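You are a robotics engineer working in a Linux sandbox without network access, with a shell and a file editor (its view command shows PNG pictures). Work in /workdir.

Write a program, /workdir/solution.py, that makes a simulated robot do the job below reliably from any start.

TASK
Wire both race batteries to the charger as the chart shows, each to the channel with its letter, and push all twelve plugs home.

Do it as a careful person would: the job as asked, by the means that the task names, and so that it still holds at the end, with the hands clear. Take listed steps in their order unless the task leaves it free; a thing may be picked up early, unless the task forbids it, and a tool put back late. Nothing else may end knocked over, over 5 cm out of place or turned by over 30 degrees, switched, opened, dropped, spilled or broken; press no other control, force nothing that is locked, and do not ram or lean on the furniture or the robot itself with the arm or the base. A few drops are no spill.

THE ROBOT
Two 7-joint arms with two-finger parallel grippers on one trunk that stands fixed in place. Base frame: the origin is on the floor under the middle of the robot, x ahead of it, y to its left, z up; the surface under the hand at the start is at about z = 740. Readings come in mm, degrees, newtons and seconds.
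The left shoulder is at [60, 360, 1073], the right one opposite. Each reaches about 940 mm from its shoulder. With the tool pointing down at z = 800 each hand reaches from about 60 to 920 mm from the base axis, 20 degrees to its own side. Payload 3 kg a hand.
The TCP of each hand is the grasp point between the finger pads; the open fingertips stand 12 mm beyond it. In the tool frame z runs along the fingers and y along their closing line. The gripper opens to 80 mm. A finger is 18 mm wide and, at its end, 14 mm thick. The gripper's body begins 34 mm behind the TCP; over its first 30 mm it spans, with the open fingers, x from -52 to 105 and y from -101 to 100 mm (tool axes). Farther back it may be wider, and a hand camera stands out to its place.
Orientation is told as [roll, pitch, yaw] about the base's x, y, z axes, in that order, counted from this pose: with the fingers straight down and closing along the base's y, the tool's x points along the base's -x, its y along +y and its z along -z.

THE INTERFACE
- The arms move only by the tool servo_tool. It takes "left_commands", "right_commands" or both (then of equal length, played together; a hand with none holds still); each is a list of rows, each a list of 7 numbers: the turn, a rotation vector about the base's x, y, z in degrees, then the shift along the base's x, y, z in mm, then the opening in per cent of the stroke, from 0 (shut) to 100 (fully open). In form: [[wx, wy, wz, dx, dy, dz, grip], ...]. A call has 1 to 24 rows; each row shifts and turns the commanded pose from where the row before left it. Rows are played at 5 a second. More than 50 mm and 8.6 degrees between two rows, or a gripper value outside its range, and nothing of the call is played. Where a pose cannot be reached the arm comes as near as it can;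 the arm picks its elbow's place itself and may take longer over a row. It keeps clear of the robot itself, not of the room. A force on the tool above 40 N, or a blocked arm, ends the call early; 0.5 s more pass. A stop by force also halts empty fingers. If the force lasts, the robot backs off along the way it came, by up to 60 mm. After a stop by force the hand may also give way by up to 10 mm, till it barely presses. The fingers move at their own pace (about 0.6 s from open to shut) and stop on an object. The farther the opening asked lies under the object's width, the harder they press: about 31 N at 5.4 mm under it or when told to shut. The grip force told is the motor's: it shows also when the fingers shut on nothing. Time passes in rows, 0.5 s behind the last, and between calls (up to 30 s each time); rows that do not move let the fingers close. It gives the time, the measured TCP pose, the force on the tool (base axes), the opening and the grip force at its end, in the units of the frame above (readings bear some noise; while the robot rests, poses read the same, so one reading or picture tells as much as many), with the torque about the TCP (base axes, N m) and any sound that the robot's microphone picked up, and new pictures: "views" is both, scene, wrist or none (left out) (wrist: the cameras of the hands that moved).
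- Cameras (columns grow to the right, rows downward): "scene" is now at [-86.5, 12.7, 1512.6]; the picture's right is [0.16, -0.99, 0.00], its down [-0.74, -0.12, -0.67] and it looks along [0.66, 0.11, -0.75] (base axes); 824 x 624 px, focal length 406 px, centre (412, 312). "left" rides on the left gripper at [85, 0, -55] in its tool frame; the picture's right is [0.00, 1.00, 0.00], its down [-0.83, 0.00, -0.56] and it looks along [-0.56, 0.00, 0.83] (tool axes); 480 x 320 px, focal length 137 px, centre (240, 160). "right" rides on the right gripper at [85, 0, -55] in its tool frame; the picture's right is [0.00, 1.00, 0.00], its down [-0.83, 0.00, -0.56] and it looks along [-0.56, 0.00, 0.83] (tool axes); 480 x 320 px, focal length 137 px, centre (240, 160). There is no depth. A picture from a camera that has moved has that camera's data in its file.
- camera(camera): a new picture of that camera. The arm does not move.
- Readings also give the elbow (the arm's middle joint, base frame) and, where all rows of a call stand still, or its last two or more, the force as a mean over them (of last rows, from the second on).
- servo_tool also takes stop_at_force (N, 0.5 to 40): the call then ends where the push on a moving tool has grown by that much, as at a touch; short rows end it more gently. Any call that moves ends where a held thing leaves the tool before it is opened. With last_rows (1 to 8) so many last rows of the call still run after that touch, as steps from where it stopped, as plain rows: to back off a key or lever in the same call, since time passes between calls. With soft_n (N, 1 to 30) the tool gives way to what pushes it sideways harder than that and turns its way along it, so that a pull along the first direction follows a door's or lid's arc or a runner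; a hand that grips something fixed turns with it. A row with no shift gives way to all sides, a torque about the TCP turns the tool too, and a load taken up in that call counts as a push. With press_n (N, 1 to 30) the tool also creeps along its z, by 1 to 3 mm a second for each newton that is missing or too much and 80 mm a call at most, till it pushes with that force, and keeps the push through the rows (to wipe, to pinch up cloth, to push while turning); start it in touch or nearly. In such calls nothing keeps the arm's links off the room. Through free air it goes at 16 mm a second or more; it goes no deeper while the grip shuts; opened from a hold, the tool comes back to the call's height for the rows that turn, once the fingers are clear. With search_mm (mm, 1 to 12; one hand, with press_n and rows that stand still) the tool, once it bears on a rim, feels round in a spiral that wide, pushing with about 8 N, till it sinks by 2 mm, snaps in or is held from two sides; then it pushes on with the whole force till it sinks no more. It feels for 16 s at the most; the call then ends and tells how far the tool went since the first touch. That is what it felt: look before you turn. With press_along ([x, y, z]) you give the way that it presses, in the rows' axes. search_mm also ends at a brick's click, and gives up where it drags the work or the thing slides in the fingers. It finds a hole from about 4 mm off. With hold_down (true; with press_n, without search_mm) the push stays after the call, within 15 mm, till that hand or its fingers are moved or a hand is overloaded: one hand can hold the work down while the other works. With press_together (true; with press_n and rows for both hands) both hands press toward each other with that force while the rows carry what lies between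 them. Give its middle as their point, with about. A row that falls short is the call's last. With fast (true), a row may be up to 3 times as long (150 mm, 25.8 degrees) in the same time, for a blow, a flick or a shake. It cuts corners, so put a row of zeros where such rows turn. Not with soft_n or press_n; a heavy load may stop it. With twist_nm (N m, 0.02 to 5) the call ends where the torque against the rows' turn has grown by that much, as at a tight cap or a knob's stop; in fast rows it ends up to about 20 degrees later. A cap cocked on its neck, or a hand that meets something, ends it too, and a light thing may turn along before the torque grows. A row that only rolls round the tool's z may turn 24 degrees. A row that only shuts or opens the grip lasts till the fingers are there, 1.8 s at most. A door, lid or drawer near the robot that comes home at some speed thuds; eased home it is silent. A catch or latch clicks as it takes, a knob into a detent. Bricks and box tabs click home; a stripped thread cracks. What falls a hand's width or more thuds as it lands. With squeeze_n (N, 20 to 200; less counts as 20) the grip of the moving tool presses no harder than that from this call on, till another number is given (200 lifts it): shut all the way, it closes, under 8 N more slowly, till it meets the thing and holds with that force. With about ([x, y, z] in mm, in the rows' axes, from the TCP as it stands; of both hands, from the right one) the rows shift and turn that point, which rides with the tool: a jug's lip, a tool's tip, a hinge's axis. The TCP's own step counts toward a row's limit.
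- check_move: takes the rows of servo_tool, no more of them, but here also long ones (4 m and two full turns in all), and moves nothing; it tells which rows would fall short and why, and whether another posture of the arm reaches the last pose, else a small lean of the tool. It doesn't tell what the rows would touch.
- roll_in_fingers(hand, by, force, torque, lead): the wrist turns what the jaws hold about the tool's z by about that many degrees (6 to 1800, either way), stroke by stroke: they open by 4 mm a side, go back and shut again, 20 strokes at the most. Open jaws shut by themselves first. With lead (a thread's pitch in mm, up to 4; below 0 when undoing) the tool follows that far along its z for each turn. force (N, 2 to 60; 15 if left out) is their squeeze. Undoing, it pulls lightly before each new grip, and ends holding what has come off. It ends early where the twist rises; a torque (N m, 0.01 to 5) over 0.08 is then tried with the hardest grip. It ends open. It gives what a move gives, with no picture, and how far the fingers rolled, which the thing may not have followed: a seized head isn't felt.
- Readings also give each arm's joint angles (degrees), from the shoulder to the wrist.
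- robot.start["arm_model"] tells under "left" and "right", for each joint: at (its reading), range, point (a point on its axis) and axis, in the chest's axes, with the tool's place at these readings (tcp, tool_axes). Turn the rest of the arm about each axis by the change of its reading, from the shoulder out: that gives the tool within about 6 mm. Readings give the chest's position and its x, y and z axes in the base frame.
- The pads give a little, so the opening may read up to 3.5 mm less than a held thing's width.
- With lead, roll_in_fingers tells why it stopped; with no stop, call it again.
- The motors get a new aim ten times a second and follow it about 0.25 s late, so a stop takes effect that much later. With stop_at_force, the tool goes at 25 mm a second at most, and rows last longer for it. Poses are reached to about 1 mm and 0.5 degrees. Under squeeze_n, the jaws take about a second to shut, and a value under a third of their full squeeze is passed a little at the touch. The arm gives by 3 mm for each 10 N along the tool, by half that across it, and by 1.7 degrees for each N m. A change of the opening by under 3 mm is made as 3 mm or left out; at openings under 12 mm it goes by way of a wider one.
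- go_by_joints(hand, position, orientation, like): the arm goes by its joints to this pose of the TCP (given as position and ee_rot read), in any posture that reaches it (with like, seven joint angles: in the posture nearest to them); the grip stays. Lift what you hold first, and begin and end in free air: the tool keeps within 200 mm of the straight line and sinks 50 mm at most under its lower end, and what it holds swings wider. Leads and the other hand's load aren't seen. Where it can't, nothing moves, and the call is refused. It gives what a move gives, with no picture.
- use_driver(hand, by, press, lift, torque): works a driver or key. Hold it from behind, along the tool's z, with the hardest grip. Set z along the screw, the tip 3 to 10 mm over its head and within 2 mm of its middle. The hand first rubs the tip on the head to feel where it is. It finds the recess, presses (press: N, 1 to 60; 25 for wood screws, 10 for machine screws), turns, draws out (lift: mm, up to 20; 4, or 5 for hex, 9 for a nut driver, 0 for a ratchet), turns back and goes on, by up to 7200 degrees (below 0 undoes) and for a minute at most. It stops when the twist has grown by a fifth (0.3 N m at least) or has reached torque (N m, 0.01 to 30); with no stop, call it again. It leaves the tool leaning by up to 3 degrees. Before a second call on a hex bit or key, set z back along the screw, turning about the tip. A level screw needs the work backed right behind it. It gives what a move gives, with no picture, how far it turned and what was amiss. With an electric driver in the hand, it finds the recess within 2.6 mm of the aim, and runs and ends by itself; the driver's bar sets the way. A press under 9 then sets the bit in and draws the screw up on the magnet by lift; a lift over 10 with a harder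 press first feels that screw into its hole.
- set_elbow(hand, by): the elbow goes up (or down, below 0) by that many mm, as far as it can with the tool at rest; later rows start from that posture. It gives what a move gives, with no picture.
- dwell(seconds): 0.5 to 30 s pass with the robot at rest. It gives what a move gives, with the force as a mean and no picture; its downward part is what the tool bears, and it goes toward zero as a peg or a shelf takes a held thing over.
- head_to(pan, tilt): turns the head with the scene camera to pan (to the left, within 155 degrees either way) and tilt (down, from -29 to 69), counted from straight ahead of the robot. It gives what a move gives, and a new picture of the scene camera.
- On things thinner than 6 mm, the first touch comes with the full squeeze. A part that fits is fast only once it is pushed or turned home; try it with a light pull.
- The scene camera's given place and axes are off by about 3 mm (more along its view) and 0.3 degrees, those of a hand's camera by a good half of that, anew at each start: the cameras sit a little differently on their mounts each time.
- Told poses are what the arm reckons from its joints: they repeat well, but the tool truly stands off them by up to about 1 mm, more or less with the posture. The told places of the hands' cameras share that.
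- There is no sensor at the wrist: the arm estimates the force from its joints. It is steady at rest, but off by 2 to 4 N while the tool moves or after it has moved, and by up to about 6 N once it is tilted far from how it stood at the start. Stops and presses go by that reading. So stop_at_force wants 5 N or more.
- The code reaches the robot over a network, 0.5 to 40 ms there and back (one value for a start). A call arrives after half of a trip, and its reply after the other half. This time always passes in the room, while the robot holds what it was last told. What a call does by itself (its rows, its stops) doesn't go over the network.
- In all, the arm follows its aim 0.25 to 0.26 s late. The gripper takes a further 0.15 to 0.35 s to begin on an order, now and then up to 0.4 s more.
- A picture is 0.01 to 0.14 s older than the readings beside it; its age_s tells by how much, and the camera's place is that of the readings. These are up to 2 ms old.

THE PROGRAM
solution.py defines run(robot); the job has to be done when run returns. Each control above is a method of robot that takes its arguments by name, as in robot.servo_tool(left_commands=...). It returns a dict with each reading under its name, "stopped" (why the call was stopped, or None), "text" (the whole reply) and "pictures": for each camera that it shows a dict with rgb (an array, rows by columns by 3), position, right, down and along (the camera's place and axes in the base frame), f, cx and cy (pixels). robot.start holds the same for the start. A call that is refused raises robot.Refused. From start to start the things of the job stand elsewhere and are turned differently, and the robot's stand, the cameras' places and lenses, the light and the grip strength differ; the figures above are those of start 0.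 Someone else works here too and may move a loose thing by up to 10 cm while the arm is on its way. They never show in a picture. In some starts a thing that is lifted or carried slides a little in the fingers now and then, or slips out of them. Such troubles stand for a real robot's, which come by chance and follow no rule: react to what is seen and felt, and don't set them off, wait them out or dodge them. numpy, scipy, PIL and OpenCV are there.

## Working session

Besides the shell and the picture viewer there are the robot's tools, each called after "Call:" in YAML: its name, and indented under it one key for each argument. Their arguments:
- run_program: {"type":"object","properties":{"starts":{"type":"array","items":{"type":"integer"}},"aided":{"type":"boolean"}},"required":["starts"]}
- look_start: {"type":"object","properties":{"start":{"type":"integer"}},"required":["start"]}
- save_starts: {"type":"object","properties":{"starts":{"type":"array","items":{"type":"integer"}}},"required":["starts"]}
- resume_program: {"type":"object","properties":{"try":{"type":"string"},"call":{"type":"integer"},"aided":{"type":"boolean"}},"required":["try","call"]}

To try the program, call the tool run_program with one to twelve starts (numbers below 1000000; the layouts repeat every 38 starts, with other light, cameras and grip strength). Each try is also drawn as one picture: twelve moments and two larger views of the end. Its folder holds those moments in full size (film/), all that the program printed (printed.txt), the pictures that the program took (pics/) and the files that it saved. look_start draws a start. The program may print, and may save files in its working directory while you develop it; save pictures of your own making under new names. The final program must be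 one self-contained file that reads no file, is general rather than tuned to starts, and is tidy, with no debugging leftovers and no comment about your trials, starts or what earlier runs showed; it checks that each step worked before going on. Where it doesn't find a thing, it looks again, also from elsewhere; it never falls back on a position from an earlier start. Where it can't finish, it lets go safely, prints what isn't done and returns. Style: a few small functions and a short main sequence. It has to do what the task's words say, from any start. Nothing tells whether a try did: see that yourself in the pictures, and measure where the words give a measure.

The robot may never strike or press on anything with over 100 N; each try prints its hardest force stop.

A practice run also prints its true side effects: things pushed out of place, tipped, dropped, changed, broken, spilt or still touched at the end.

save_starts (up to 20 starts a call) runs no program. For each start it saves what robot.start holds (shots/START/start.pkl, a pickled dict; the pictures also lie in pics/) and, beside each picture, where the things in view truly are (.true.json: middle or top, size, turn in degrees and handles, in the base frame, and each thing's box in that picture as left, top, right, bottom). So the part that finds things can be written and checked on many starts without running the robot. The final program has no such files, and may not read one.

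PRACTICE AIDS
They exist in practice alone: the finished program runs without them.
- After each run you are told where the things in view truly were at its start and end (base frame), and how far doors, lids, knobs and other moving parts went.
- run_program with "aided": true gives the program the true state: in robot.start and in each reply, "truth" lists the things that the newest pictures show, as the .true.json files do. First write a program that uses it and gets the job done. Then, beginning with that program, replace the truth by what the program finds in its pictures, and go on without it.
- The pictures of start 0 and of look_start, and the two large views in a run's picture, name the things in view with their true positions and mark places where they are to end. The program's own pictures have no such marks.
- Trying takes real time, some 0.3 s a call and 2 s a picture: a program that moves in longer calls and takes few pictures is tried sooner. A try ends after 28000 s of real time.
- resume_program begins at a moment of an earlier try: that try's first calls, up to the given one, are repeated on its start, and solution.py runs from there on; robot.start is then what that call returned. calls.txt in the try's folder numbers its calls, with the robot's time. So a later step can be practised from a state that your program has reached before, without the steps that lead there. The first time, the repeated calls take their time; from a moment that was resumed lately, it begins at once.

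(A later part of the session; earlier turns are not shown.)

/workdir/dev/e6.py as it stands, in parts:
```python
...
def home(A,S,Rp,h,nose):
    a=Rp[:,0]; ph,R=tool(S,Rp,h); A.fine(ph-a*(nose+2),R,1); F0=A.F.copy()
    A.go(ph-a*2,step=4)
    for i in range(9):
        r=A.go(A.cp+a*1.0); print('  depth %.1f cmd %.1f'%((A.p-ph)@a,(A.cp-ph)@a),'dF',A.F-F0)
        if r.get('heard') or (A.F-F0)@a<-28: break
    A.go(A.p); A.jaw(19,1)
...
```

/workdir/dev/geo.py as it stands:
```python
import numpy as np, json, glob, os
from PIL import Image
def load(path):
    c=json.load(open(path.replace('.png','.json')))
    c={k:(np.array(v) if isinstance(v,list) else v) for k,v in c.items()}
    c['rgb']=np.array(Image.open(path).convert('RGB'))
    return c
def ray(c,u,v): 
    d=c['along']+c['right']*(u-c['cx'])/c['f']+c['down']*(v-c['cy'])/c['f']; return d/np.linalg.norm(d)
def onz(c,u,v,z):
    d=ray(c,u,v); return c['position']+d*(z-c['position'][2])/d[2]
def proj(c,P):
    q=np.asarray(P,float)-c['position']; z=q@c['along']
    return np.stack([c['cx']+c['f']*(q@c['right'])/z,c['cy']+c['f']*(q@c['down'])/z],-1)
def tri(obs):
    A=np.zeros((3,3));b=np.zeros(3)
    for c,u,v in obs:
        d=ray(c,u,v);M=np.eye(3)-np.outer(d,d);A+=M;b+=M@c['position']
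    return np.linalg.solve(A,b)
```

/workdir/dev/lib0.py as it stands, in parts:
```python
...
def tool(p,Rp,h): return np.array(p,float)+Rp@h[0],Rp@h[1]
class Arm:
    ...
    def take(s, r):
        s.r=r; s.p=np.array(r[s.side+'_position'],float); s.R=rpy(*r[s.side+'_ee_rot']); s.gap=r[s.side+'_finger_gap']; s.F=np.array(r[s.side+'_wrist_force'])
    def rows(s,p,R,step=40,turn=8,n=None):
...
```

View /workdir/v/a.png

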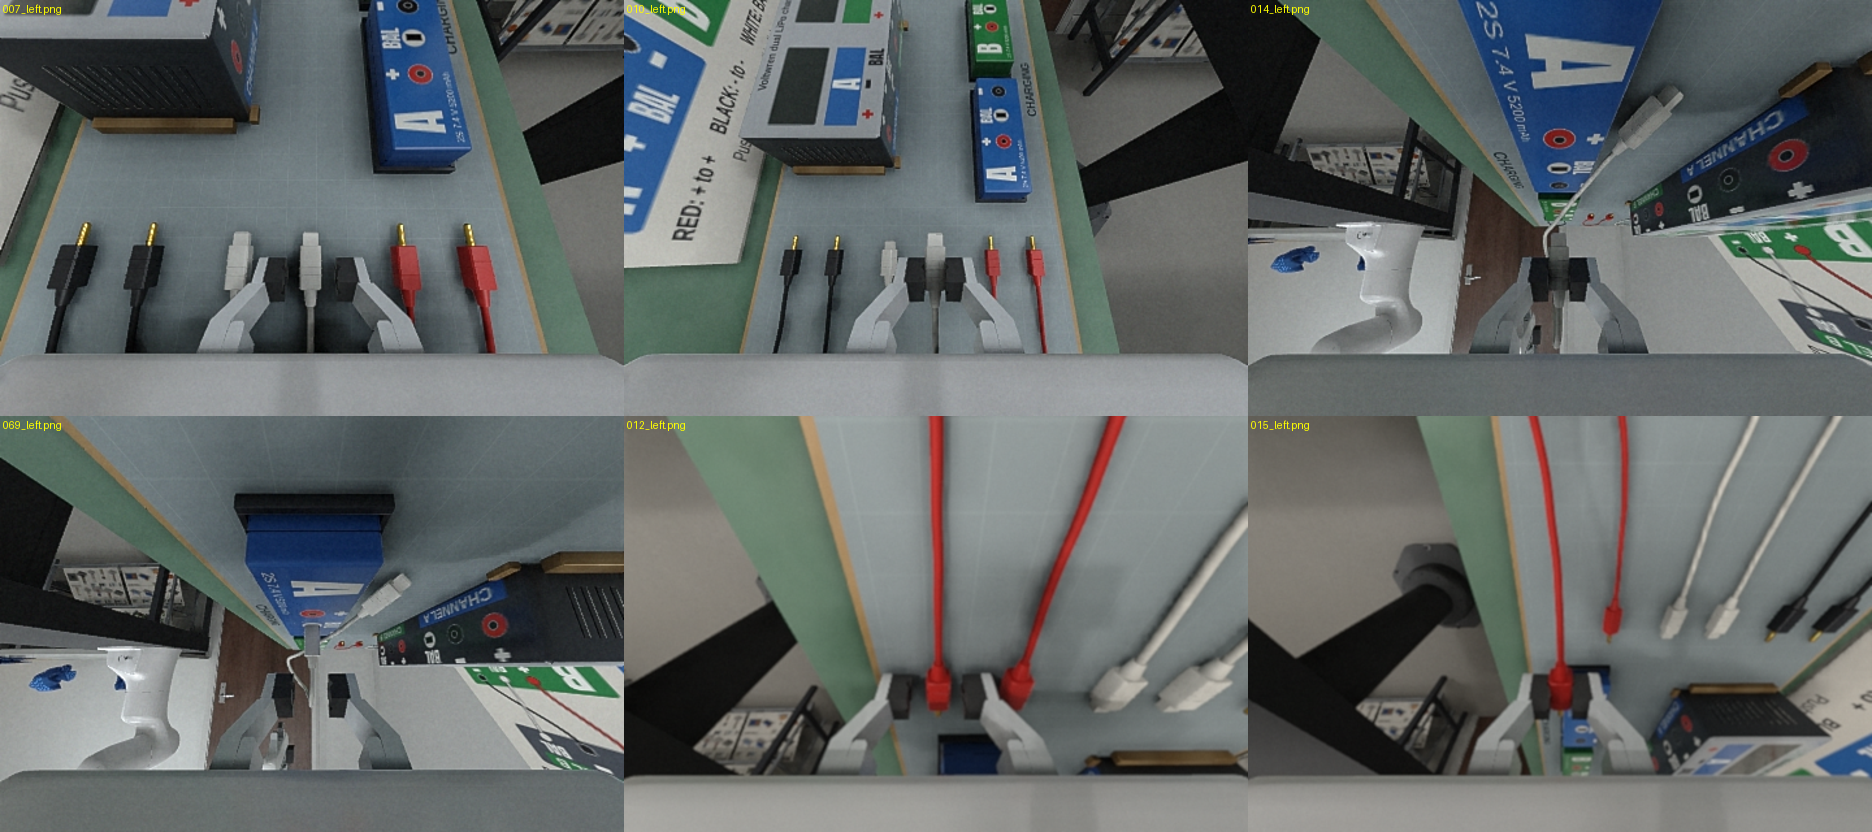

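```bash
cd /workdir; python3 - <<'E'
import sys; sys.path.insert(0,'dev')
from geo import *
import cv2
def patch(c,P,u,v,h=12,s=0.08):
    g=np.arange(-h,h,s)+s/2; Q=np.array(P)+g[None,:,None]*np.array(u)+g[:,None,None]*np.array(v)
    uv=proj(c,Q).astype('f4')-0.5; return cv2.remap(c['rgb'],uv[...,0],uv[...,1],cv2.INTER_CUBIC)
A='runs/004_start0/pics/%03d_left.png';B='runs/005_start0/pics/%03d_left.png'
a=[patch(load(A%17),P,[0,1,0],[1,0,0]) for P in ([615.5,158.1,774.4],[614.8,126.5,774.4],[614.2,94.6,774.4])]
a+=[patch(load(A%23),P,[0,1,0],[1,0,0]) for P in ([612.7,-5.5,774],[611.9,-37.6,774])]
b=[patch(load(B%10),P,[0,1,0],[0,0,1]) for P in ([732.2,151.8,781],[730.2,88.1,781],[731,119.9,781])]
b+=[patch(load(A%6),P,[0,1,0],[0,0,1]) for P in ([732.2,151.8,781],[730.2,88.1,781])]
Image.fromarray(np.vstack([np.hstack(a),np.hstack(b)])).save('v/a.png')
for p in a+b:
    g=np.arange(300)*.08-11.96; r=np.hypot(*np.meshgrid(g,g))
    print([np.median(p[(r>l)&(r<h)],0).astype(int).tolist() for l,h in [(0,1.5),(5,6),(9,10)]])
E
cat > dev/t_coarse.py <<'E'
import sys,pickle; sys.path.insert(0,'dev')
from geo import *
import cv2
from scipy import ndimage as ndi
for i in range(38):
    c=pickle.load(open(f'shots/{i}/start.pkl','rb'))['pictures']['scene']
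    t=json.load(open(f'shots/{i}/pics/000_scene.true.json'))['things']
    p=[x for x in t if x['name']=='red plug' and x['yaw']**2>100][0]; q=[x for x in t if x['name']=='black plug' and x['yaw']**2<100][0]
    o=(np.array(p['centre'])+q['centre'])[:2]/2+[119,0]
    X,Y=np.meshgrid(np.arange(350,1000,3.),np.arange(-600,600,3.),indexing='ij'); Q=np.stack([X,Y,0*X+774],-1)
    uv=proj(c,Q).astype('f4')-.5; im=cv2.remap(c['rgb'],uv[...,0],uv[...,1],cv2.INTER_LINEAR).astype(float)+8
    r,g,b=np.moveaxis(np.log(im),-1,0); out=[]
    for m in (np.minimum(b-r-.55,b-g-.2)>0, np.minimum(g-r-.55,g-b-.35)>0):
        lab,n=ndi.label(ndi.binary_closing(m,iterations=2))
        L=[(X[lab==k].mean(),Y[lab==k].mean(),(lab==k).sum()*9/(138*47)) for k in range(1,n+1)]
        out.append([(round(x-o[0]),round(y-o[1]),round(float(a),2)) for x,y,a in L if a>.2])
    print(i,out)
E
python3 dev/t_coarse.py
```

```text
[[28, 28, 28], [159, 44, 41], [45, 88, 146]]
[[16, 17, 17], [178, 180, 177], [33, 80, 142]]
[[19, 20, 20], [22, 23, 24], [28, 75, 137]]
[[14, 14, 14], [127, 22, 18], [24, 83, 40]]
[[17, 18, 17], [131, 133, 130], [25, 76, 38]]
[[10, 6, 14], [89, 23, 32], [22, 22, 34]]
[[8, 13, 15], [128, 132, 131], [18, 22, 27]]
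[[7, 11, 17], [10, 14, 22], [20, 24, 33]]
[[23, 19, 20], [97, 30, 30], [29, 31, 35]]
[[24, 28, 30], [102, 108, 109], [32, 38, 42]]
0 [[(-108, 80, 1.26), (8, 55, 0.26), (96, 64, 0.33), (262, 104, 1.11)], [(-111, -81, 0.89), (259, -78, 0.68)]]
1 [[(-101, 79, 1.23), (281, 56, 0.3), (281, 144, 0.34)], [(-100, -84, 0.86), (279, -149, 0.27), (281, -59, 0.29)]]
2 [[(-97, 76, 1.13), (293, 147, 0.22)], [(-101, -91, 0.77)]]
3 [[(-112, 83, 1.09), (253, 79, 0.38), (252, 165, 0.46)], [(-115, -82, 0.77), (254, -124, 0.29)]]
4 [[(-102, 78, 1.19)], [(-100, -84, 0.79)]]
5 [[(-96, 77, 1.1)], [(-99, -89, 0.78)]]
6 [[(-105, 79, 1.14), (279, 104, 0.31), (281, 17, 0.26)], [(-104, -86, 0.84), (281, -98, 0.22)]]
7 [[(-103, 81, 1.27), (17, 59, 0.26), (272, 105, 0.98)], [(-102, -81, 1.02), (272, -102, 0.89)]]
8 [[(-114, 77, 1.14), (274, 106, 0.39), (276, 189, 0.4)], [(-118, -85, 0.82)]]
9 [[(-104, 78, 1.22), (278, 14, 0.27), (277, 101, 0.3)], [(-106, -86, 0.88)]]
10 [[(-103, 70, 1.16), (269, 32, 0.3), (269, 119, 0.32)], [(-103, -91, 0.9), (271, -172, 0.24), (272, -83, 0.24)]]
11 [[(-103, 75, 1.24), (18, 55, 0.21), (275, 67, 0.3), (274, 154, 0.33)], [(-100, -88, 0.91), (278, -139, 0.22), (277, -49, 0.25)]]
12 [[(-107, 75, 1.13), (270, 35, 0.76)], [(-110, -86, 0.94), (269, -213, 0.29), (270, -126, 0.37)]]
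13 [[(-107, 85, 1.13)], [(-114, -82, 0.67)]]
14 [[(-102, 81, 1.04), (283, -17, 0.25), (284, 71, 0.26)], [(-103, -86, 0.59), (283, -131, 0.22)]]
15 [[(-109, 69, 1.19), (270, 25, 0.34), (269, 113, 0.41)], [(-107, -98, 0.86), (268, -178, 0.31), (269, -92, 0.38)]]
16 [[(-105, 70, 1.05), (277, 112, 0.24), (277, 200, 0.27)], [(-104, -89, 0.8), (277, 0, 0.21)]]
17 [[(-94, 77, 1.27), (267, 92, 0.2), (266, 187, 0.32)], [(-93, -89, 1.0)]]
18 [[(-111, 83, 1.2)], [(-111, -77, 0.95)]]
19 [[(-103, 84, 1.17), (277, 136, 0.33), (278, 47, 0.27)], [(-105, -81, 0.82), (281, -66, 0.21)]]
20 [[(-108, 76, 1.19)], [(-107, -93, 0.85)]]
21 [[(-103, 80, 1.13), (269, 68, 0.32), (269, 156, 0.36)], [(-103, -84, 0.86)]]
22 [[(-109, 78, 1.08), (270, 70, 0.27), (270, 157, 0.31)], [(-113, -94, 0.61)]]
23 [[(-104, 80, 1.24), (13, 58, 0.23), (104, 61, 0.33)], [(-105, -83, 0.99)]]
24 [[(-112, 79, 1.14)], [(-116, -81, 0.94)]]
25 [[(-102, 77, 1.17)], [(-107, -90, 0.74)]]
26 [[(-109, 78, 1.11)], [(-110, -84, 0.77)]]
27 [[(-106, 76, 1.18), (98, 63, 0.32), (269, 124, 1.22)], [(-103, -84, 0.94), (271, -41, 0.58)]]
28 [[(-100, 78, 1.26), (263, 66, 0.79)], [(-102, -86, 0.96), (269, -198, 0.23), (267, -108, 0.26)]]
29 [[(-103, 74, 1.16), (259, 42, 0.29), (260, 131, 0.34)], [(-106, -95, 0.8), (259, -161, 0.24), (260, -71, 0.27)]]
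30 [[(-111, 77, 1.23)], [(-112, -85, 1.02)]]
31 [[(-102, 76, 1.1)], [(-102, -85, 0.8)]]
32 [[(-107, 75, 1.25), (14, 57, 0.22)], [(-111, -97, 0.6)]]
33 [[(-105, 76, 1.21), (273, 103, 1.19)], [(-107, -85, 0.87), (273, -104, 0.82)]]
34 [[(-114, 82, 1.13), (265, 35, 0.41), (266, 120, 0.48)], [(-123, -82, 0.76), (264, -167, 0.33), (265, -82, 0.39)]]
35 [[(-106, 77, 1.07), (265, 64, 0.29), (265, 151, 0.32)], [(-111, -87, 0.63), (266, -141, 0.21)]]
36 [[(-107, 78, 1.15), (272, 40, 0.31), (273, 127, 0.38)], [(-108, -84, 0.85), (270, -158, 0.21), (272, -74, 0.3)]]
37 [[(-102, 80, 1.32), (20, 57, 0.24)], [(-102, -82, 0.78)]]
```

View /workdir/v/a.png

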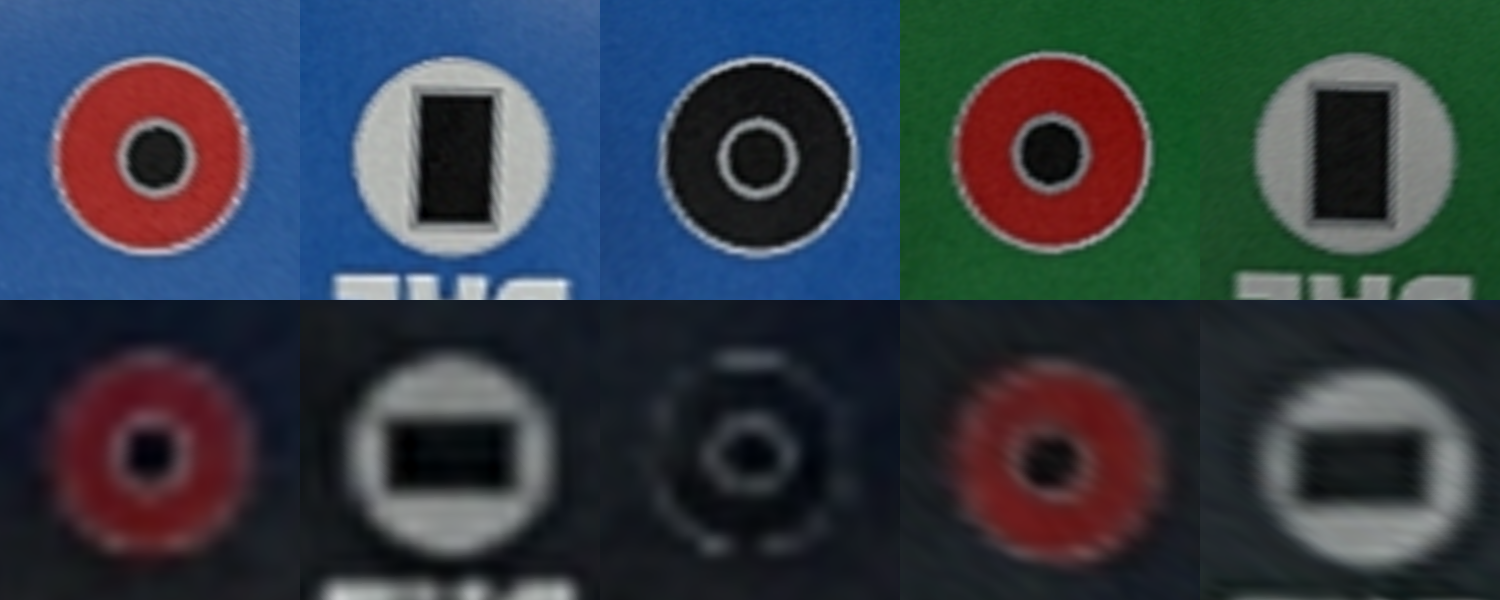

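```bash
cd /workdir; cat > dev/p1_geo.py <<'E'
"""Wire two race batteries to the duo charger and push all twelve plugs home.

Each hand wires the battery on its own side. The charger ends go in first, while the other
hand holds the charger down; then the loose ends are taken with a leaning hand and stood
upright in the battery. Lengths are in mm, angles in degrees and forces in newtons.
A tool pose is (x, y, z, yaw, pitch): the fingers always close along a level line.
"""
import itertools
from dataclasses import dataclass, replace

import cv2
import numpy as np
from scipy import ndimage
from scipy.optimize import least_squares, minimize
from scipy.spatial.transform import Rotation

UP = np.array([0.0, 0.0, 1.0])
COLOURS = ("red", "black", "white")

# The things of the job, each in its own frame.
BOARD_THICKNESS = 9.0
SOCKET_HEIGHT = {"A": 25.0, "B": 25.0, "charger": 32.0}
BATTERY_SOCKETS = {"red": 32.0, "white": 0.0, "black": -32.0}
CHANNEL_SOCKETS = {"A": {"red": 92.0, "black": 60.0, "white": 28.0},
                   "B": {"red": -28.0, "black": -60.0, "white": -92.0}}
BATTERY_BOX = ((-24, -52, -25), (24, 88, 0))
TRAY_BOX = ((-30, -58, -25), (30, 94, -17))
CHARGER_BOX = ((0, -113, -32), (105, 113, 25))
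CHOCK_BOX = ((-8, -124, -32), (112, 124, -22))
PLUG_BODY, PLUG_HALF_HEIGHT, PLUG_TAIL = 24.0, 5.5, 33.0
NOSE = {"red": 14.0, "black": 14.0, "white": 8.0}
CABLE_REACH = 265.0


class Trouble(Exception):
    """A step did not work."""


# ---------------------------------------------------------------- geometry

def turn(yaw, pitch=0.0):
    """Rotation by pitch about y, then by yaw about z."""
    a, b = np.radians(yaw), np.radians(pitch)
    ca, sa, cb, sb = np.cos(a), np.sin(a), np.cos(b), np.sin(b)
    return np.array([[ca * cb, -sa, ca * sb], [sa * cb, ca, sa * sb], [-sb, 0.0, cb]])


def tool_axes(pose):
    return turn(pose[3], pose[4]) * [-1, 1, -1]


def wrap(angle):
    return (angle + 180.0) % 360.0 - 180.0


def shifted(pose, by):
    return np.r_[pose[:3] + by, pose[3:]]


def corners(low, high):
    return np.array(list(itertools.product(*zip(low, high))), float)


@dataclass
class Frame:
    """A place with a heading and a pitch. A plug's has its origin at the shoulder, x to the tip."""
    at: np.ndarray
    yaw: float = 0.0
    pitch: float = 0.0

    @property
    def axes(self):
        return turn(self.yaw, self.pitch)

    def outward(self, points):
        return self.at + np.asarray(points, float) @ self.axes.T

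    def inward(self, points):
        return (np.asarray(points, float) - self.at) @ self.axes


@dataclass
class Box:
    frame: Frame
    low: tuple
    high: tuple

    def distance(self, points):
        local = self.frame.inward(points)
        out = np.maximum(np.subtract(self.low, local), local - self.high)
        return np.linalg.norm(np.maximum(out, 0), axis=-1) + np.minimum(out.max(-1), 0)

    def corners(self):
        return self.frame.outward(corners(self.low, self.high))


def plug_box(plug, colour):
    return Box(plug, (-PLUG_TAIL, -6, -6), (NOSE[colour], 6, 6))


class Bench:
    """Where the batteries and the charger are, and which plugs are home."""

    def __init__(self, parts):
        self.parts = parts
        self.home = set()

    @property
    def mat(self):
        return self.parts["A"].at[2] - SOCKET_HEIGHT["A"]

    @property
    def board(self):
        """The middle of the mat, reckoned from the two batteries."""
        a, b = self.parts["A"], self.parts["B"]
        middle = Frame((a.at + b.at) / 2, (a.yaw + b.yaw) / 2)
        return Frame(middle.outward([86, 18, -SOCKET_HEIGHT["A"]]), middle.yaw)

    def socket(self, part, letter, colour):
        """The frame that a plug has when it is home in this socket."""
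        frame = self.parts[part]
        if part == "charger":
            return Frame(frame.outward([0, CHANNEL_SOCKETS[letter][colour], 0]), frame.yaw)
        return Frame(frame.outward([0, BATTERY_SOCKETS[colour], 0]), frame.yaw + 90, 90.0)

    def sockets(self, part):
        return [(part, letter, colour) for letter in "AB" for colour in COLOURS if part in (letter, "charger")]

    def bodies(self):
        charger = self.parts["charger"]
        return ([Box(self.parts[letter], *box) for letter in "AB" for box in (BATTERY_BOX, TRAY_BOX)]
                + [Box(charger, *CHARGER_BOX), Box(charger, *CHOCK_BOX)])

    def seated(self):
        return [Box(self.socket(*key), (-PLUG_TAIL, -6, -6), (0, 6, 6)) for key in self.home]

    def chart(self):
        return Box(Frame(self.board.outward([178, 0, -BOARD_THICKNESS]), self.board.yaw, 22.0), (0, -280, 0), (150, 280, 330))

    def obstacles(self):
        table = Box(self.board, (-300, -600, -100), (400, 600, -BOARD_THICKNESS))
        board = Box(self.board, (-156, -400, -100), (156, 400, 0))
        return [table, board, self.chart()] + self.bodies() + self.seated()


def surface(low, high, step=8.0):
    """Points on the faces of a box."""
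    lines = [np.linspace(a, b, int(np.ceil((b - a) / step)) + 1) for a, b in zip(low, high)]
    grid = np.stack(np.meshgrid(*lines, indexing="ij"), -1).reshape(-1, 3)
    return grid[np.any((grid == low) | (grid == high), axis=1)]


HAND_BODY = np.vstack([
    surface((-22, -102, -70), (22, 102, -35), 11), surface((-32, -102, -102), (32, 102, -70), 16),
    surface((-52, -35, -102), (-22, 35, -44), 12), surface((-50, -50, -210), (50, 50, -102), 25),
    Frame(np.array([84.5, 0, -55]), 0, -34).outward(surface((-13, -22, -22), (13, 22, 0))),
    surface((40, -8, -105), (90, 8, -85), 16)])
FINGER = np.vstack([surface((-9, 0, -6), (9, 14, 12), 5), surface((-10, 2, -20), (10, 21, -10)),
                    surface((-10, 4, -35), (10, 27, -24))])


def finger_points(gap):
    finger = FINGER + [0, gap / 2, 0]
    return np.vstack([finger, finger * [1, -1, 1]])


def clearance(points, poses, boxes):
    """The least distance between tool points, carried through these poses, and the boxes."""
    world = np.vstack([pose[:3] + points @ tool_axes(pose).T for pose in poses])
    return min(box.distance(world).min() for box in boxes)
E
cat > dev/p2_view.py <<'E'


# ---------------------------------------------------------------- pictures

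class View:
    """A picture and its camera. A hand's picture also knows the tool's pose and the finger gap."""

    def __init__(self, picture, hand=None):
        self.rgb = np.asarray(picture["rgb"], np.float32)
        self.f, self.centre = picture["f"], np.array([picture["cx"], picture["cy"]]) - 0.5
        self.told = (np.array(picture["position"], float),
                     np.stack([picture["right"], picture["down"], picture["along"]], 1))
        self.at, self.axes = self.told
        self.signs = None
        if hand is not None:
            self.tcp, self.tool, self.gap = hand.at, hand.axes, hand.gap
            self.correct(hand.mount)

    def correct(self, mount):
        """Allow for the camera's shift and turn on its mount, both in the camera's own axes."""
        at, axes = self.told
        self.at = at + axes @ mount[:3]
        self.axes = axes @ Rotation.from_rotvec(mount[3:], degrees=True).as_matrix()

    def pixel(self, points):
        local = (points - self.at) @ self.axes
        return self.centre + self.f * local[..., :2] / np.maximum(local[..., 2:], 5.0)

    def sample(self, image, points):
        """The image's values where a grid of points appears; zero outside the picture."""
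        pixel = np.clip(self.pixel(points), -9, 9999).astype(np.float32)
        return cv2.remap(image, pixel[..., 0], pixel[..., 1], cv2.INTER_LINEAR)

    def cover(self, *shapes):
        """The pixels that these convex shapes hide."""
        mask = np.zeros(self.rgb.shape[:2], np.uint8)
        for points in shapes:
            cv2.fillConvexPoly(mask, cv2.convexHull(np.rint(self.pixel(points)).astype(np.int32)), 1)
        return mask > 0

    def own_hand(self, margin=2.0):
        side = self.gap / 2
        finger = np.vstack([corners((-9 - margin, side - 1, -8), (9 + margin, side + 14 + margin, 12 + margin)),
                            corners((-11, side + 3, -36), (11, side + 28, -30))])
        shapes = (finger, finger * [1, -1, 1], corners((-25, -104, -50), (23, 104, -34)))
        return self.cover(*[self.tcp + shape @ self.tool.T for shape in shapes])


def plane(frame, xs, ys):
    """A grid of points in a frame's x-y plane; rows run along x."""
    x, y = np.meshgrid(xs, ys, indexing="ij")
    return frame.outward(np.stack([x, y, 0 * x], -1))


def spot_batteries(view, mat):
    """Rough frames of both batteries from a wide view: the nearest blue and green bars."""
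    grid = plane(Frame(UP * (mat + SOCKET_HEIGHT["A"])), np.arange(300, 1000, 3), np.arange(-700, 700, 3))
    r, g, b = np.moveaxis(np.log(view.sample(view.rgb, grid) + 8), -1, 0)
    found = {}
    for letter, mask in (("A", (b - r > 0.55) & (b - g > 0.2)), ("B", (g - r > 0.5) & (g - b > 0.3))):
        labels, count = ndimage.label(ndimage.binary_closing(mask, iterations=2))
        blobs = [grid[labels == k] for k in range(1, count + 1)]
        bars = [blob.mean(0) for blob in blobs if 250 < len(blob) < 1400 and np.ptp(blob[:, 1]) > 100]
        if not bars:
            return None
        found[letter] = min(bars, key=lambda point: point[0])
    across = found["A"] - found["B"]
    if not 130 < np.linalg.norm(across) < 260:
        return None
    yaw = (np.degrees(np.arctan2(across[1], across[0])) % 180.0) - 90.0
    return {letter: Frame(Frame(point, yaw).outward([10, -16, 0]), yaw) for letter, point in found.items()}


PAINT = {"red": (160, 35, 30), "black": (20, 20, 22), "white": (178, 180, 177),
         "A": (33, 80, 142), "B": (32, 110, 52), "charger": (36, 41, 48)}


def socket_pattern(part, colour, step):
    """How a socket looks from straight in front; columns run along the slot."""
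    line = (np.arange(4 * int(19 / step)) + 0.5) * step / 4
    along, across = np.meshgrid(line - line.mean(), line - line.mean())
    radius = np.hypot(along, across)
    image = np.full(radius.shape + (3,), PAINT[part], np.float32)
    image[radius < 8.0] = PAINT["white"]
    if colour == "white":
        image[(abs(along) < 5.2) & (abs(across) < 3.0)] = PAINT["black"]
    else:
        image[(radius < 7.6) & (radius > 3.1)] = PAINT[colour]
        image[radius < 2.5] = PAINT["black"]
    return cv2.GaussianBlur(cv2.resize(image, None, fx=0.25, fy=0.25, interpolation=cv2.INTER_AREA), (0, 0), 0.6 / step)


def socket_match(view, socket, part, colour, reach, step=0.5):
    """How well a socket's pattern fits at each point of its face within reach, and those points."""
    pattern = socket_pattern(part, colour, step)
    line = np.arange(len(pattern) + 2 * int(reach / step)) * step
    along, across = np.meshgrid(line - line.mean(), line - line.mean())
    grid = socket.outward(np.stack([0 * along, along, across], -1))
    match = cv2.matchTemplate(view.sample(view.rgb, grid), pattern, cv2.TM_CCOEFF_NORMED)
    return match, ndimage.uniform_filter(grid, (2, 2, 1))[len(pattern) // 2:, len(pattern) // 2:]


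def sight_socket(view, socket, part, colour, reach):
    """The pixel of a socket's middle, or None where it is not plainly seen."""
    sight = socket.at - view.at
    if sight @ socket.axes[:, 0] < 0.33 * np.linalg.norm(sight) or np.linalg.norm(sight) > 270:
        return None
    match, grid = socket_match(view, socket, part, colour, reach)
    row, column = np.unravel_index(match.argmax(), match.shape)
    if match.max() < 0.72 or min(row, column) == 0 or max(row, column) == len(match) - 1:
        return None
    point = grid[row, column].copy()
    for (before, best, after), way in ((match[row - 1:row + 2, column], grid[1, 0] - grid[0, 0]),
                                       (match[row, column - 1:column + 2], grid[0, 1] - grid[0, 0])):
        point += way * 0.5 * (before - after) / min(before - 2 * best + after, -1e-6)
    return view.pixel(point)


def marks(bench, part):
    """The empty sockets of a part that stand out from their ground."""
    return [key for key in bench.sockets(part) if key not in bench.home and (part, key[2]) != ("charger", "black")]


def search_part(bench, part, view, reach):
    """Move a part's frame to where its red and white sockets fit best, within reach of where it was."""
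    start = bench.parts[part]
    redness = np.log(view.rgb[..., 0] + 8) - np.log(view.rgb[..., 1] + 8)
    maps = {"red": np.clip(redness / 0.6, 0, 1), "black": np.clip(1 - view.rgb.max(-1) / 80, 0, 1),
            "white": np.clip(view.rgb.min(-1) / 110, 0, 1)}
    ring = [(np.cos(a), np.sin(a)) for a in np.arange(8) * np.pi / 4]
    line = np.arange(-reach, reach + 1, 1.5)
    shifts = plane(Frame(np.zeros(3)), line, line)
    best = (-np.inf, start)
    for yaw in start.yaw + np.arange(-12, 13, 2.0):
        bench.parts[part] = Frame(start.at, yaw)
        score = 0
        for key in marks(bench, part):
            socket = bench.socket(*key)
            for (radius, weight), (c, s) in itertools.product(((6.0, 1.0), (10.5, -1.0)), ring):
                score = score + weight * view.sample(maps[key[2]], socket.outward([0, radius * c, radius * s]) + shifts)
        if np.max(score) > best[0]:
            best = (np.max(score), Frame(start.at + shifts.reshape(-1, 3)[np.argmax(score)], yaw))
    bench.parts[part] = best[1]


def fit_parts(bench, parts, views, mount=None, reach=6.0):
    """Fit the parts' frames to the sockets in these views; given a mount, fit it and the mat's height too.

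    Returns how many sightings of each part agree with the fit.
    """
    sightings = [(view, key, sight_socket(view, bench.socket(*key), part, key[2], reach))
                 for view in views for part in parts for key in marks(bench, part)]
    sightings = [sighting for sighting in sightings if sighting[2] is not None]
    before = dict(bench.parts)
    spread = np.array([8.0, 8.0, 1.5] * len(parts) + ([] if mount is None else [2, 2, 2.5, 0.25, 0.25, 0.25, 4]))
    start = np.zeros(len(spread))
    if mount is not None:
        start[-7:-1] = mount

    def misfit(values):
        rise = 0.0 if mount is None else values[-1]
        for part, (x, y, yaw) in zip(parts, values[:3 * len(parts)].reshape(-1, 3)):
            bench.parts[part] = Frame(before[part].at + [x, y, rise], before[part].yaw + yaw)
        if mount is not None:
            mount[:] = values[-7:-1]
            for view in views:
                view.correct(mount)
        errors = [(view.pixel(bench.socket(*key).at) - pixel) / 0.4 for view, key, pixel in sightings]
        return np.concatenate(errors + [values / spread])

    errors = misfit(least_squares(misfit, start, loss="soft_l1").x)[:2 * len(sightings)].reshape(-1, 2)
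    agree = [key[0] for (_, key, _), error in zip(sightings, errors) if np.linalg.norm(error) < 4]
    DEBUG.append(("fit", [(key[0][0] + key[1] + key[2][0], (0.4 * error).round(1).tolist()) for (_, key, _), error in zip(sightings, errors)]))
    return {part: agree.count(part) for part in parts}
E
cat > dev/p3_plug.py <<'E'


# ---------------------------------------------------------------- finding plugs

def colour_signs(view, bench):
    """For each plug colour and for gold, an image from -1 (not that colour) to 1; 0 where it can't be told."""
    if view.signs is None:
        log = np.log(view.rgb + 6)
        hand = view.own_hand()
        bodies = view.cover(*[box.corners() for box in bench.bodies() + bench.seated()])
        mat = view.cover(*[Box(bench.board, (x, y, 0), (x + 70, y + 95, 0)).corners()
                           for x in range(-140, 140, 70) for y in range(-380, 380, 95)
                           if (bench.board.outward([x + 35, y + 47, 0]) - view.at) @ view.axes[:, 2] > 60])
        mat &= ~(hand | bodies)
        log -= np.median(log[mat if mat.sum() > 500 else ~hand], axis=0)
        soft = cv2.GaussianBlur(log, (0, 0), 1.0)
        plain = ((np.ptp(soft, axis=-1) < 0.09) & (abs(soft.mean(-1)) < 0.5) & ~(hand | bodies)).astype(np.float32)
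        light = cv2.GaussianBlur(plain * log.mean(-1), (0, 0), 12) / (cv2.GaussianBlur(plain, (0, 0), 12) + 0.01)
        r, g, b = np.moveaxis(log, -1, 0) - light
        signs = {"red": (r - g - 0.6) / 0.4,
                 "black": (-0.6 - np.maximum(r, np.maximum(g, b))) / 0.35,
                 "white": np.minimum((r - 0.6 * b - 0.09) / 0.09, (0.42 - np.maximum(r - b, r - g)) / 0.1),
                 "gold": np.minimum(r - b - 0.35, g - b - 0.2) / 0.25}
        view.signs = {name: np.where(hand | bodies, 0, np.clip(sign, -1, 1)).astype(np.float32)
                      for name, sign in signs.items()}
    return view.signs


def plug_shapes(colour):
    """The convex pieces of a plug, each with the colour that it shows."""
    ring = np.array([(0, np.cos(a), np.sin(a)) for a in np.arange(6) * np.pi / 3])
    body = corners((-PLUG_BODY, -6, -PLUG_HALF_HEIGHT), (0, 6, PLUG_HALF_HEIGHT))
    tail = np.vstack([3.8 * ring - [PLUG_BODY, 0, 0], 2.2 * ring - [PLUG_TAIL + 4, 0, 0]])
    if colour == "white":
        return [(body, colour), (tail, colour), (corners((0, -4.6, -2.7), (NOSE[colour], 4.6, 2.7)), colour)]
    return [(body, colour), (tail, colour), (np.vstack([2 * ring, 2 * ring + [NOSE[colour] - 0.5, 0, 0]]), "gold")]


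def coverage(outline, pixels):
    """How much of each pixel lies inside the convex hull of some image points."""
    hull = cv2.convexHull(outline.astype(np.float32))[:, 0].astype(float)
    edges = np.roll(hull, -1, 0) - hull
    normals = edges[:, ::-1] * [-1, 1] / (np.linalg.norm(edges, axis=1, keepdims=True) + 1e-9)
    depth = (pixels @ normals.T - (hull * normals).sum(1)).min(1)
    return np.clip(0.5 + depth / 1.5, 0, 1)


def plug_scorer(view, bench, colour, near):
    """A function that tells which share of a plug's outline in this view is filled with the right colours."""
    signs, shapes = colour_signs(view, bench), plug_shapes(colour)
    region = view.cover(near.outward(corners((-48, -17, -9), (24, 17, 15))))
    pixels = np.argwhere(region)[:, ::-1].astype(float)
    own, gold = signs[colour][region], signs["gold"][region]
    full = cv2.contourArea(cv2.convexHull(view.pixel(near.outward(shapes[0][0])).astype(np.float32))) * 1.25 + 1

    def score(plug):
        body, tail, nose = (coverage(view.pixel(plug.outward(points)), pixels) for points, _ in shapes)
        rest = np.maximum(body, tail)
        if colour == "white":
            return np.maximum(rest, nose) @ own / full
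        return (rest @ own + 1.5 * np.maximum(nose - rest, 0) @ gold) / full
    return score


def fit_plug(views, bench, colour, guess):
    """The frame near a guess in which a plug fits these views best, and its score in each of them."""
    scorers = [plug_scorer(view, bench, colour, guess) for view in views]
    middle = guess.outward([-PLUG_BODY / 2, 0, 0])
    stiff = 0.002 if len(views) > 1 else 0.05

    def plug_at(v):
        centre = Frame(middle + v[:3], guess.yaw + 3 * v[3], guess.pitch + 3 * v[4])
        return replace(centre, at=centre.outward([PLUG_BODY / 2, 0, 0]))

    def cost(v):
        return stiff * (np.hypot(v[2], 0.5) + np.hypot(v[4], 0.5)) - np.mean([score(plug_at(v)) for score in scorers])

    simplex = np.vstack([np.zeros(5), 2.0 * np.eye(5)])
    best = minimize(cost, np.zeros(5), method="Nelder-Mead",
                    options={"initial_simplex": simplex, "xatol": 0.1, "fatol": 1e-3, "maxfev": 300})
    plug = plug_at(best.x)
    return plug, [score(plug) for score in scorers]


def plug_guesses(view, bench, colour, centre, reach, height):
    """Frames where a plug of this colour may lie, the likeliest first."""
    line = np.arange(-reach, reach + 1, 1.5)
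    grid = plane(Frame(np.r_[centre[:2], height]), line, line)
    signs = colour_signs(view, bench)
    own, gold = ((view.sample(signs[name], grid) + 1) * (view.sample(abs(signs[name]) + 1, grid) > 1) / 2
                 for name in (colour, "gold"))
    offsets = plane(Frame(np.zeros(3)), *[np.arange(-33, 34, 1.5)] * 2)
    yaws, scores = np.arange(0, 360, 10.0), []
    for yaw in yaws:
        x, y, _ = np.moveaxis(offsets @ turn(yaw), -1, 0)
        zones = ((abs(x) < 11) & (abs(y) < 5.5), (abs(x) < 12) & (abs(abs(y) - 13) < 2.5), (abs(x + 21) < 8) & (abs(y) < 2),
                 (abs(x + 25) < 5) & (abs(abs(y) - 6.5) < 1.5), (abs(x - 27) < 4) & (abs(y) < 4), (abs(x - 19) < 6) & (abs(y) < 2))
        body, flanks, tail, neck, ahead, pin = (zone.astype(np.float32) / zone.sum() for zone in zones)
        score = cv2.filter2D(own, -1, body - 0.5 * flanks + 0.15 * (tail - neck - ahead))
        scores.append(score if colour == "white" else score + cv2.filter2D(gold, -1, 0.25 * pin))
    best, which = np.max(scores, 0), np.argmax(scores, 0)
    peaks = np.argwhere((best == ndimage.maximum_filter(best, 11)) & (best > 0.55))
    peaks = sorted(map(tuple, peaks), key=lambda peak: -best[peak])[:6]
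    return [Frame(grid[peak], yaws[which[peak]]) for peak in peaks]


def find_plugs(view, bench, colour, centre, reach):
    """The loose plugs of one colour that a view shows within reach of a point, each with its score."""
    found = []
    for middle in plug_guesses(view, bench, colour, centre, reach, bench.mat + PLUG_HALF_HEIGHT):
        fits = []
        for yaw in (middle.yaw, middle.yaw + 180):
            guess = Frame(Frame(middle.at, yaw).outward([PLUG_BODY / 2 - (NOSE[colour] / 3 if colour == "white" else 0), 0, 0]), yaw)
            plug, (score,) = fit_plug([view], bench, colour, guess)
            fits.append((score, plug))
        score, plug = max(fits, key=lambda fit: fit[0])
        DEBUG.append(("plug", colour, plug.outward([-9.5 if colour != "white" else -12.5, 0, 0]).round(1), round(wrap(plug.yaw)), [round(f[0], 2) for f in fits]))
        if score > 0.5 and all(np.linalg.norm(plug.at - other.at) > 9 for _, other in found):
            found.append((score, plug))
    return found
E
cat > dev/off.py <<'E'
import sys,json,glob,pickle,time,types,os
import numpy as np
from PIL import Image
np.set_printoptions(suppress=True,precision=1,linewidth=200)
DEBUG=[]
for f in sorted(glob.glob('/workdir/dev/p[1-3]*.py')): exec(compile(open(f).read(),f,'exec'))
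CAMAX=np.stack([[0,1,0],[-.8278,0,-.561],[-.561,0,.8278]],1)
def vload(path,gap=80,mount=None):
    c=json.load(open(path.replace('.png','.json'))); c['rgb']=np.array(Image.open(path).convert('RGB'))
    if 'scene' in path: return View(c)
    ax=np.stack([c['right'],c['down'],c['along']],1)@CAMAX.T
    return View(c,types.SimpleNamespace(at=np.array(c['position'])-ax@[85,0,-55],axes=ax,gap=gap,mount=np.zeros(6) if mount is None else mount))
def dump():
    for d in DEBUG: print('  ',*d)
    DEBUG.clear()
def draw(view,plugs,s=2):
    im=cv2.resize(view.rgb.astype('u1'),None,fx=s,fy=s,interpolation=cv2.INTER_CUBIC)
    for colour,p in plugs:
        for pts,_ in plug_shapes(colour):
            h=cv2.convexHull((((view.pixel(p.outward(pts))+.5)*s-.5)*16).astype(np.int32)); cv2.polylines(im,[h],True,(0,255,255),1,cv2.LINE_AA,4)
    return im
E
cat > dev/t1.py <<'E'
exec(open('/workdir/dev/off.py').read())
b=Bench(spot_batteries(vload('shots/0/pics/000_scene.png'),749)); print(b.parts)
b.parts['charger']=Frame(b.board.outward([35,0,32]),b.board.yaw)
A='runs/004_start0/pics/%03d_left.png';B='runs/005_start0/pics/%03d_left.png'
v=vload(B%8); t=time.time()
for p in ('A','B','charger'): search_part(b,p,v,45)
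print(b.parts,time.time()-t)
views=[vload(A%i) for i in (4,9,12,15,23,28)]+[vload(B%i) for i in (3,6,8,10)]+[vload('runs/009_start0/pics/007_left.png')]
m=np.zeros(6)
for k in range(2): DEBUG.clear(); print(fit_parts(b,['A','B','charger'],views,m),m.round(2),b.parts,time.time()-t)
e=np.array([x[1] for x in DEBUG[0][1]]); print(len(e),e.std(0),abs(e).max(0)); DEBUG.clear()
ims=[]
for f,gap in [(A%4,80),(A%9,80),('runs/009_start0/pics/007_left.png',28),('runs/007_start0/pics/038_left.png',20)]:
    v=vload(f,gap,m); P=[]; t=time.time()
    for c in COLOURS: P+=[(c,p) for s,p in find_plugs(v,b,c,np.array([690,270]),200)]
    print(f,time.time()-t); dump(); ims.append(draw(v,P))
Image.fromarray(np.vstack([np.hstack(ims[:2]),np.hstack(ims[2:])])).save('v/a.png')
E
python3 dev/t1.py
```

```text
{'A': Frame(at=array([607.9, 126.6, 774. ]), yaw=np.float64(-0.9879365893365986), pitch=0.0), 'B': Frame(at=array([605.2, -34.9, 774. ]), yaw=np.float64(-0.9879365893365986), pitch=0.0)}
{'A': Frame(at=array([615.4, 126.6, 774. ]), yaw=np.float64(-0.9879365893365986), pitch=0.0), 'B': Frame(at=array([605.2, -36.4, 774. ]), yaw=np.float64(-12.987936589336599), pitch=0.0), 'charger': Frame(at=array([729.3,  60.3, 781. ]), yaw=np.float64(-0.9879365893365986), pitch=0.0)} 0.3248424530029297
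{'A': 22, 'B': 5, 'charger': 25} [ 0.2 -0.9 -0.1 -0.3  0.   0. ] {'A': Frame(at=array([615.1, 126.7, 773.9]), yaw=np.float64(-1.193674568256205), pitch=0.0), 'B': Frame(at=array([605.2, -36.1, 773.9]), yaw=np.float64(-12.987342749757183), pitch=0.0), 'charger': Frame(at=array([730.4,  60.7, 780.9]), yaw=np.float64(-1.273134227097163), pitch=0.0)} 0.721562385559082
{'A': 22, 'B': 5, 'charger': 25} [ 0.2 -0.9 -0.1 -0.3  0.   0. ] {'A': Frame(at=array([615.1, 126.8, 773.9]), yaw=np.float64(-1.193873680191656), pitch=0.0), 'B': Frame(at=array([605.2, -36.1, 773.9]), yaw=np.float64(-12.987426697722487), pitch=0.0), 'charger': Frame(at=array([730.5,  60.7, 780.9]), yaw=np.float64(-1.2757572179745111), pitch=0.0)} 0.9510667324066162
52 [0.5 0.3] [1.3 0.6]
runs/004_start0/pics/004_left.png 2.3297500610351562
   plug red [633.5 277.4 754.4] -91 [np.float64(0.77), np.float64(0.36)]
   plug red [591.4 278.  754.4] -91 [np.float64(0.86), np.float64(0.38)]
   plug black [790.  274.2 754.4] -90 [np.float64(0.6), np.float64(0.22)]
   plug black [833.  273.5 754.3] -92 [np.float64(0.46), np.float64(0.09)]
   plug black [874.6 155.5 754.4] -29 [np.float64(0.15), np.float64(0.15)]
   plug black [784.9 404.6 754.4] 70 [np.float64(0.0), np.float64(-0.6)]
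   plug black [831.4 255.8 754.4] 107 [np.float64(0.0), np.float64(-0.63)]
   plug black [821.6 416.6 754.4] 51 [np.float64(0.0), np.float64(0.0)]
   plug white [691.3 279.  754.4] -90 [np.float64(0.51), np.float64(0.42)]
   plug white [735.6 278.1 754.3] -86 [np.float64(0.31), np.float64(0.25)]
   plug white [847.1 265.3 754.3] -114 [np.float64(-0.21), np.float64(-0.32)]
   plug white [902.2 254.9 754.5] 61 [np.float64(1.1), np.float64(1.12)]
   plug white [902.2 207.3 754.6] -112 [np.float64(0.99), np.float64(0.96)]
   plug white [777.5 444.2 754.4] -22 [np.float64(0.03), np.float64(0.0)]
runs/004_start0/pics/009_left.png 4.253515005111694
   plug red [590.9 278.7 754.3] -92 [np.float64(0.7), np.float64(0.46)]
   plug red [632.8 278.3 754.3] -92 [np.float64(0.7), np.float64(0.49)]
   plug red [605.3 308.1 754.4] -62 [np.float64(-0.57), np.float64(0.01)]
   plug black [786.4 275.6 754.2] -90 [np.float64(0.73), np.float64(0.43)]
   plug black [827.9 275.1 754.3] -90 [np.float64(0.71), np.float64(0.39)]
   plug black [487.4 144.8 754.7] -131 [np.float64(0.55), np.float64(0.51)]
   plug black [508.2 166.9 754.4] -132 [np.float64(0.32), np.float64(0.36)]
   plug black [485.2 142.2 754.5] -131 [np.float64(0.42), np.float64(0.45)]
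   plug black [521.7 285.8 754.5] 88 [np.float64(0.72), np.float64(0.7)]
   plug white [730.8 279.4 754.3] -90 [np.float64(0.73), np.float64(0.66)]
   plug white [688.7 280.4 754.4] -91 [np.float64(0.88), np.float64(0.8)]
   plug white [498.8 178.  754.5] 59 [np.float64(0.34), np.float64(0.33)]
   plug white [897.8 255.4 754.6] 50 [np.float64(0.98), np.float64(0.9)]
   plug white [482.  165.9 754.4] 19 [np.float64(0.34), np.float64(0.36)]
   plug white [896.9 204.2 754.7] 65 [np.float64(1.37), np.float64(1.33)]
runs/009_start0/pics/007_left.png 4.487757444381714
   plug red [590.9 277.8 754.3] -91 [np.float64(0.7), np.float64(0.3)]
   plug red [633.  276.8 754.4] -91 [np.float64(0.72), np.float64(0.48)]
   plug black [786.7 274.  754.4] -90 [np.float64(0.62), np.float64(0.17)]
   plug black [828.6 273.1 754.5] -90 [np.float64(0.67), np.float64(0.23)]
   plug black [522.9  63.9 754.4] -96 [np.float64(0.55), np.float64(0.44)]
   plug black [491.5  75.3 754.6] -137 [np.float64(0.27), np.float64(0.27)]
   plug black [495.9  79.5 754.4] -137 [np.float64(0.36), np.float64(0.33)]
   plug black [517.4 196.7 754.6] -93 [np.float64(0.88), np.float64(0.87)]
   plug white [689.  278.5 754.4] -91 [np.float64(0.98), np.float64(0.87)]
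   plug white [730.5 277.8 754.4] -89 [np.float64(0.61), np.float64(0.55)]
   plug white [480.1  82.9 754.5] 54 [np.float64(0.46), np.float64(0.5)]
   plug white [890.1 206.  754.5] 96 [np.float64(0.69), np.float64(0.66)]
   plug white [890.6 196.  754.5] 92 [np.float64(0.9), np.float64(0.88)]
   plug white [890.5 197.  754.5] 92 [np.float64(0.88), np.float64(0.86)]
runs/007_start0/pics/038_left.png 1.5847935676574707
   plug red [520.9 220.5 754.4] -154 [np.float64(0.66), np.float64(0.32)]
   plug black [788.6 273.8 754.3] -90 [np.float64(0.39), np.float64(0.22)]
   plug black [507.7 421.8 754.4] -29 [np.float64(0.09), np.float64(0.02)]
   plug black [833.  268.9 754.4] -83 [np.float64(0.26), np.float64(0.09)]
   plug white [734.5 278.5 754.4] -87 [np.float64(0.44), np.float64(0.34)]
   plug white [691.9 278.9 754.4] -89 [np.float64(0.41), np.float64(0.31)]
   plug white [917.5 268.8 754.4] 5 [np.float64(0.85), np.float64(0.92)]
   plug white [581.8 454.8 754.4] -174 [np.float64(-0.16), np.float64(-0.21)]
   plug white [835.7 450.4 754.3] 1 [np.float64(-0.14), np.float64(-0.15)]
   plug white [788.2 452.2 754.3] 2 [np.float64(-0.14), np.float64(-0.15)]
```

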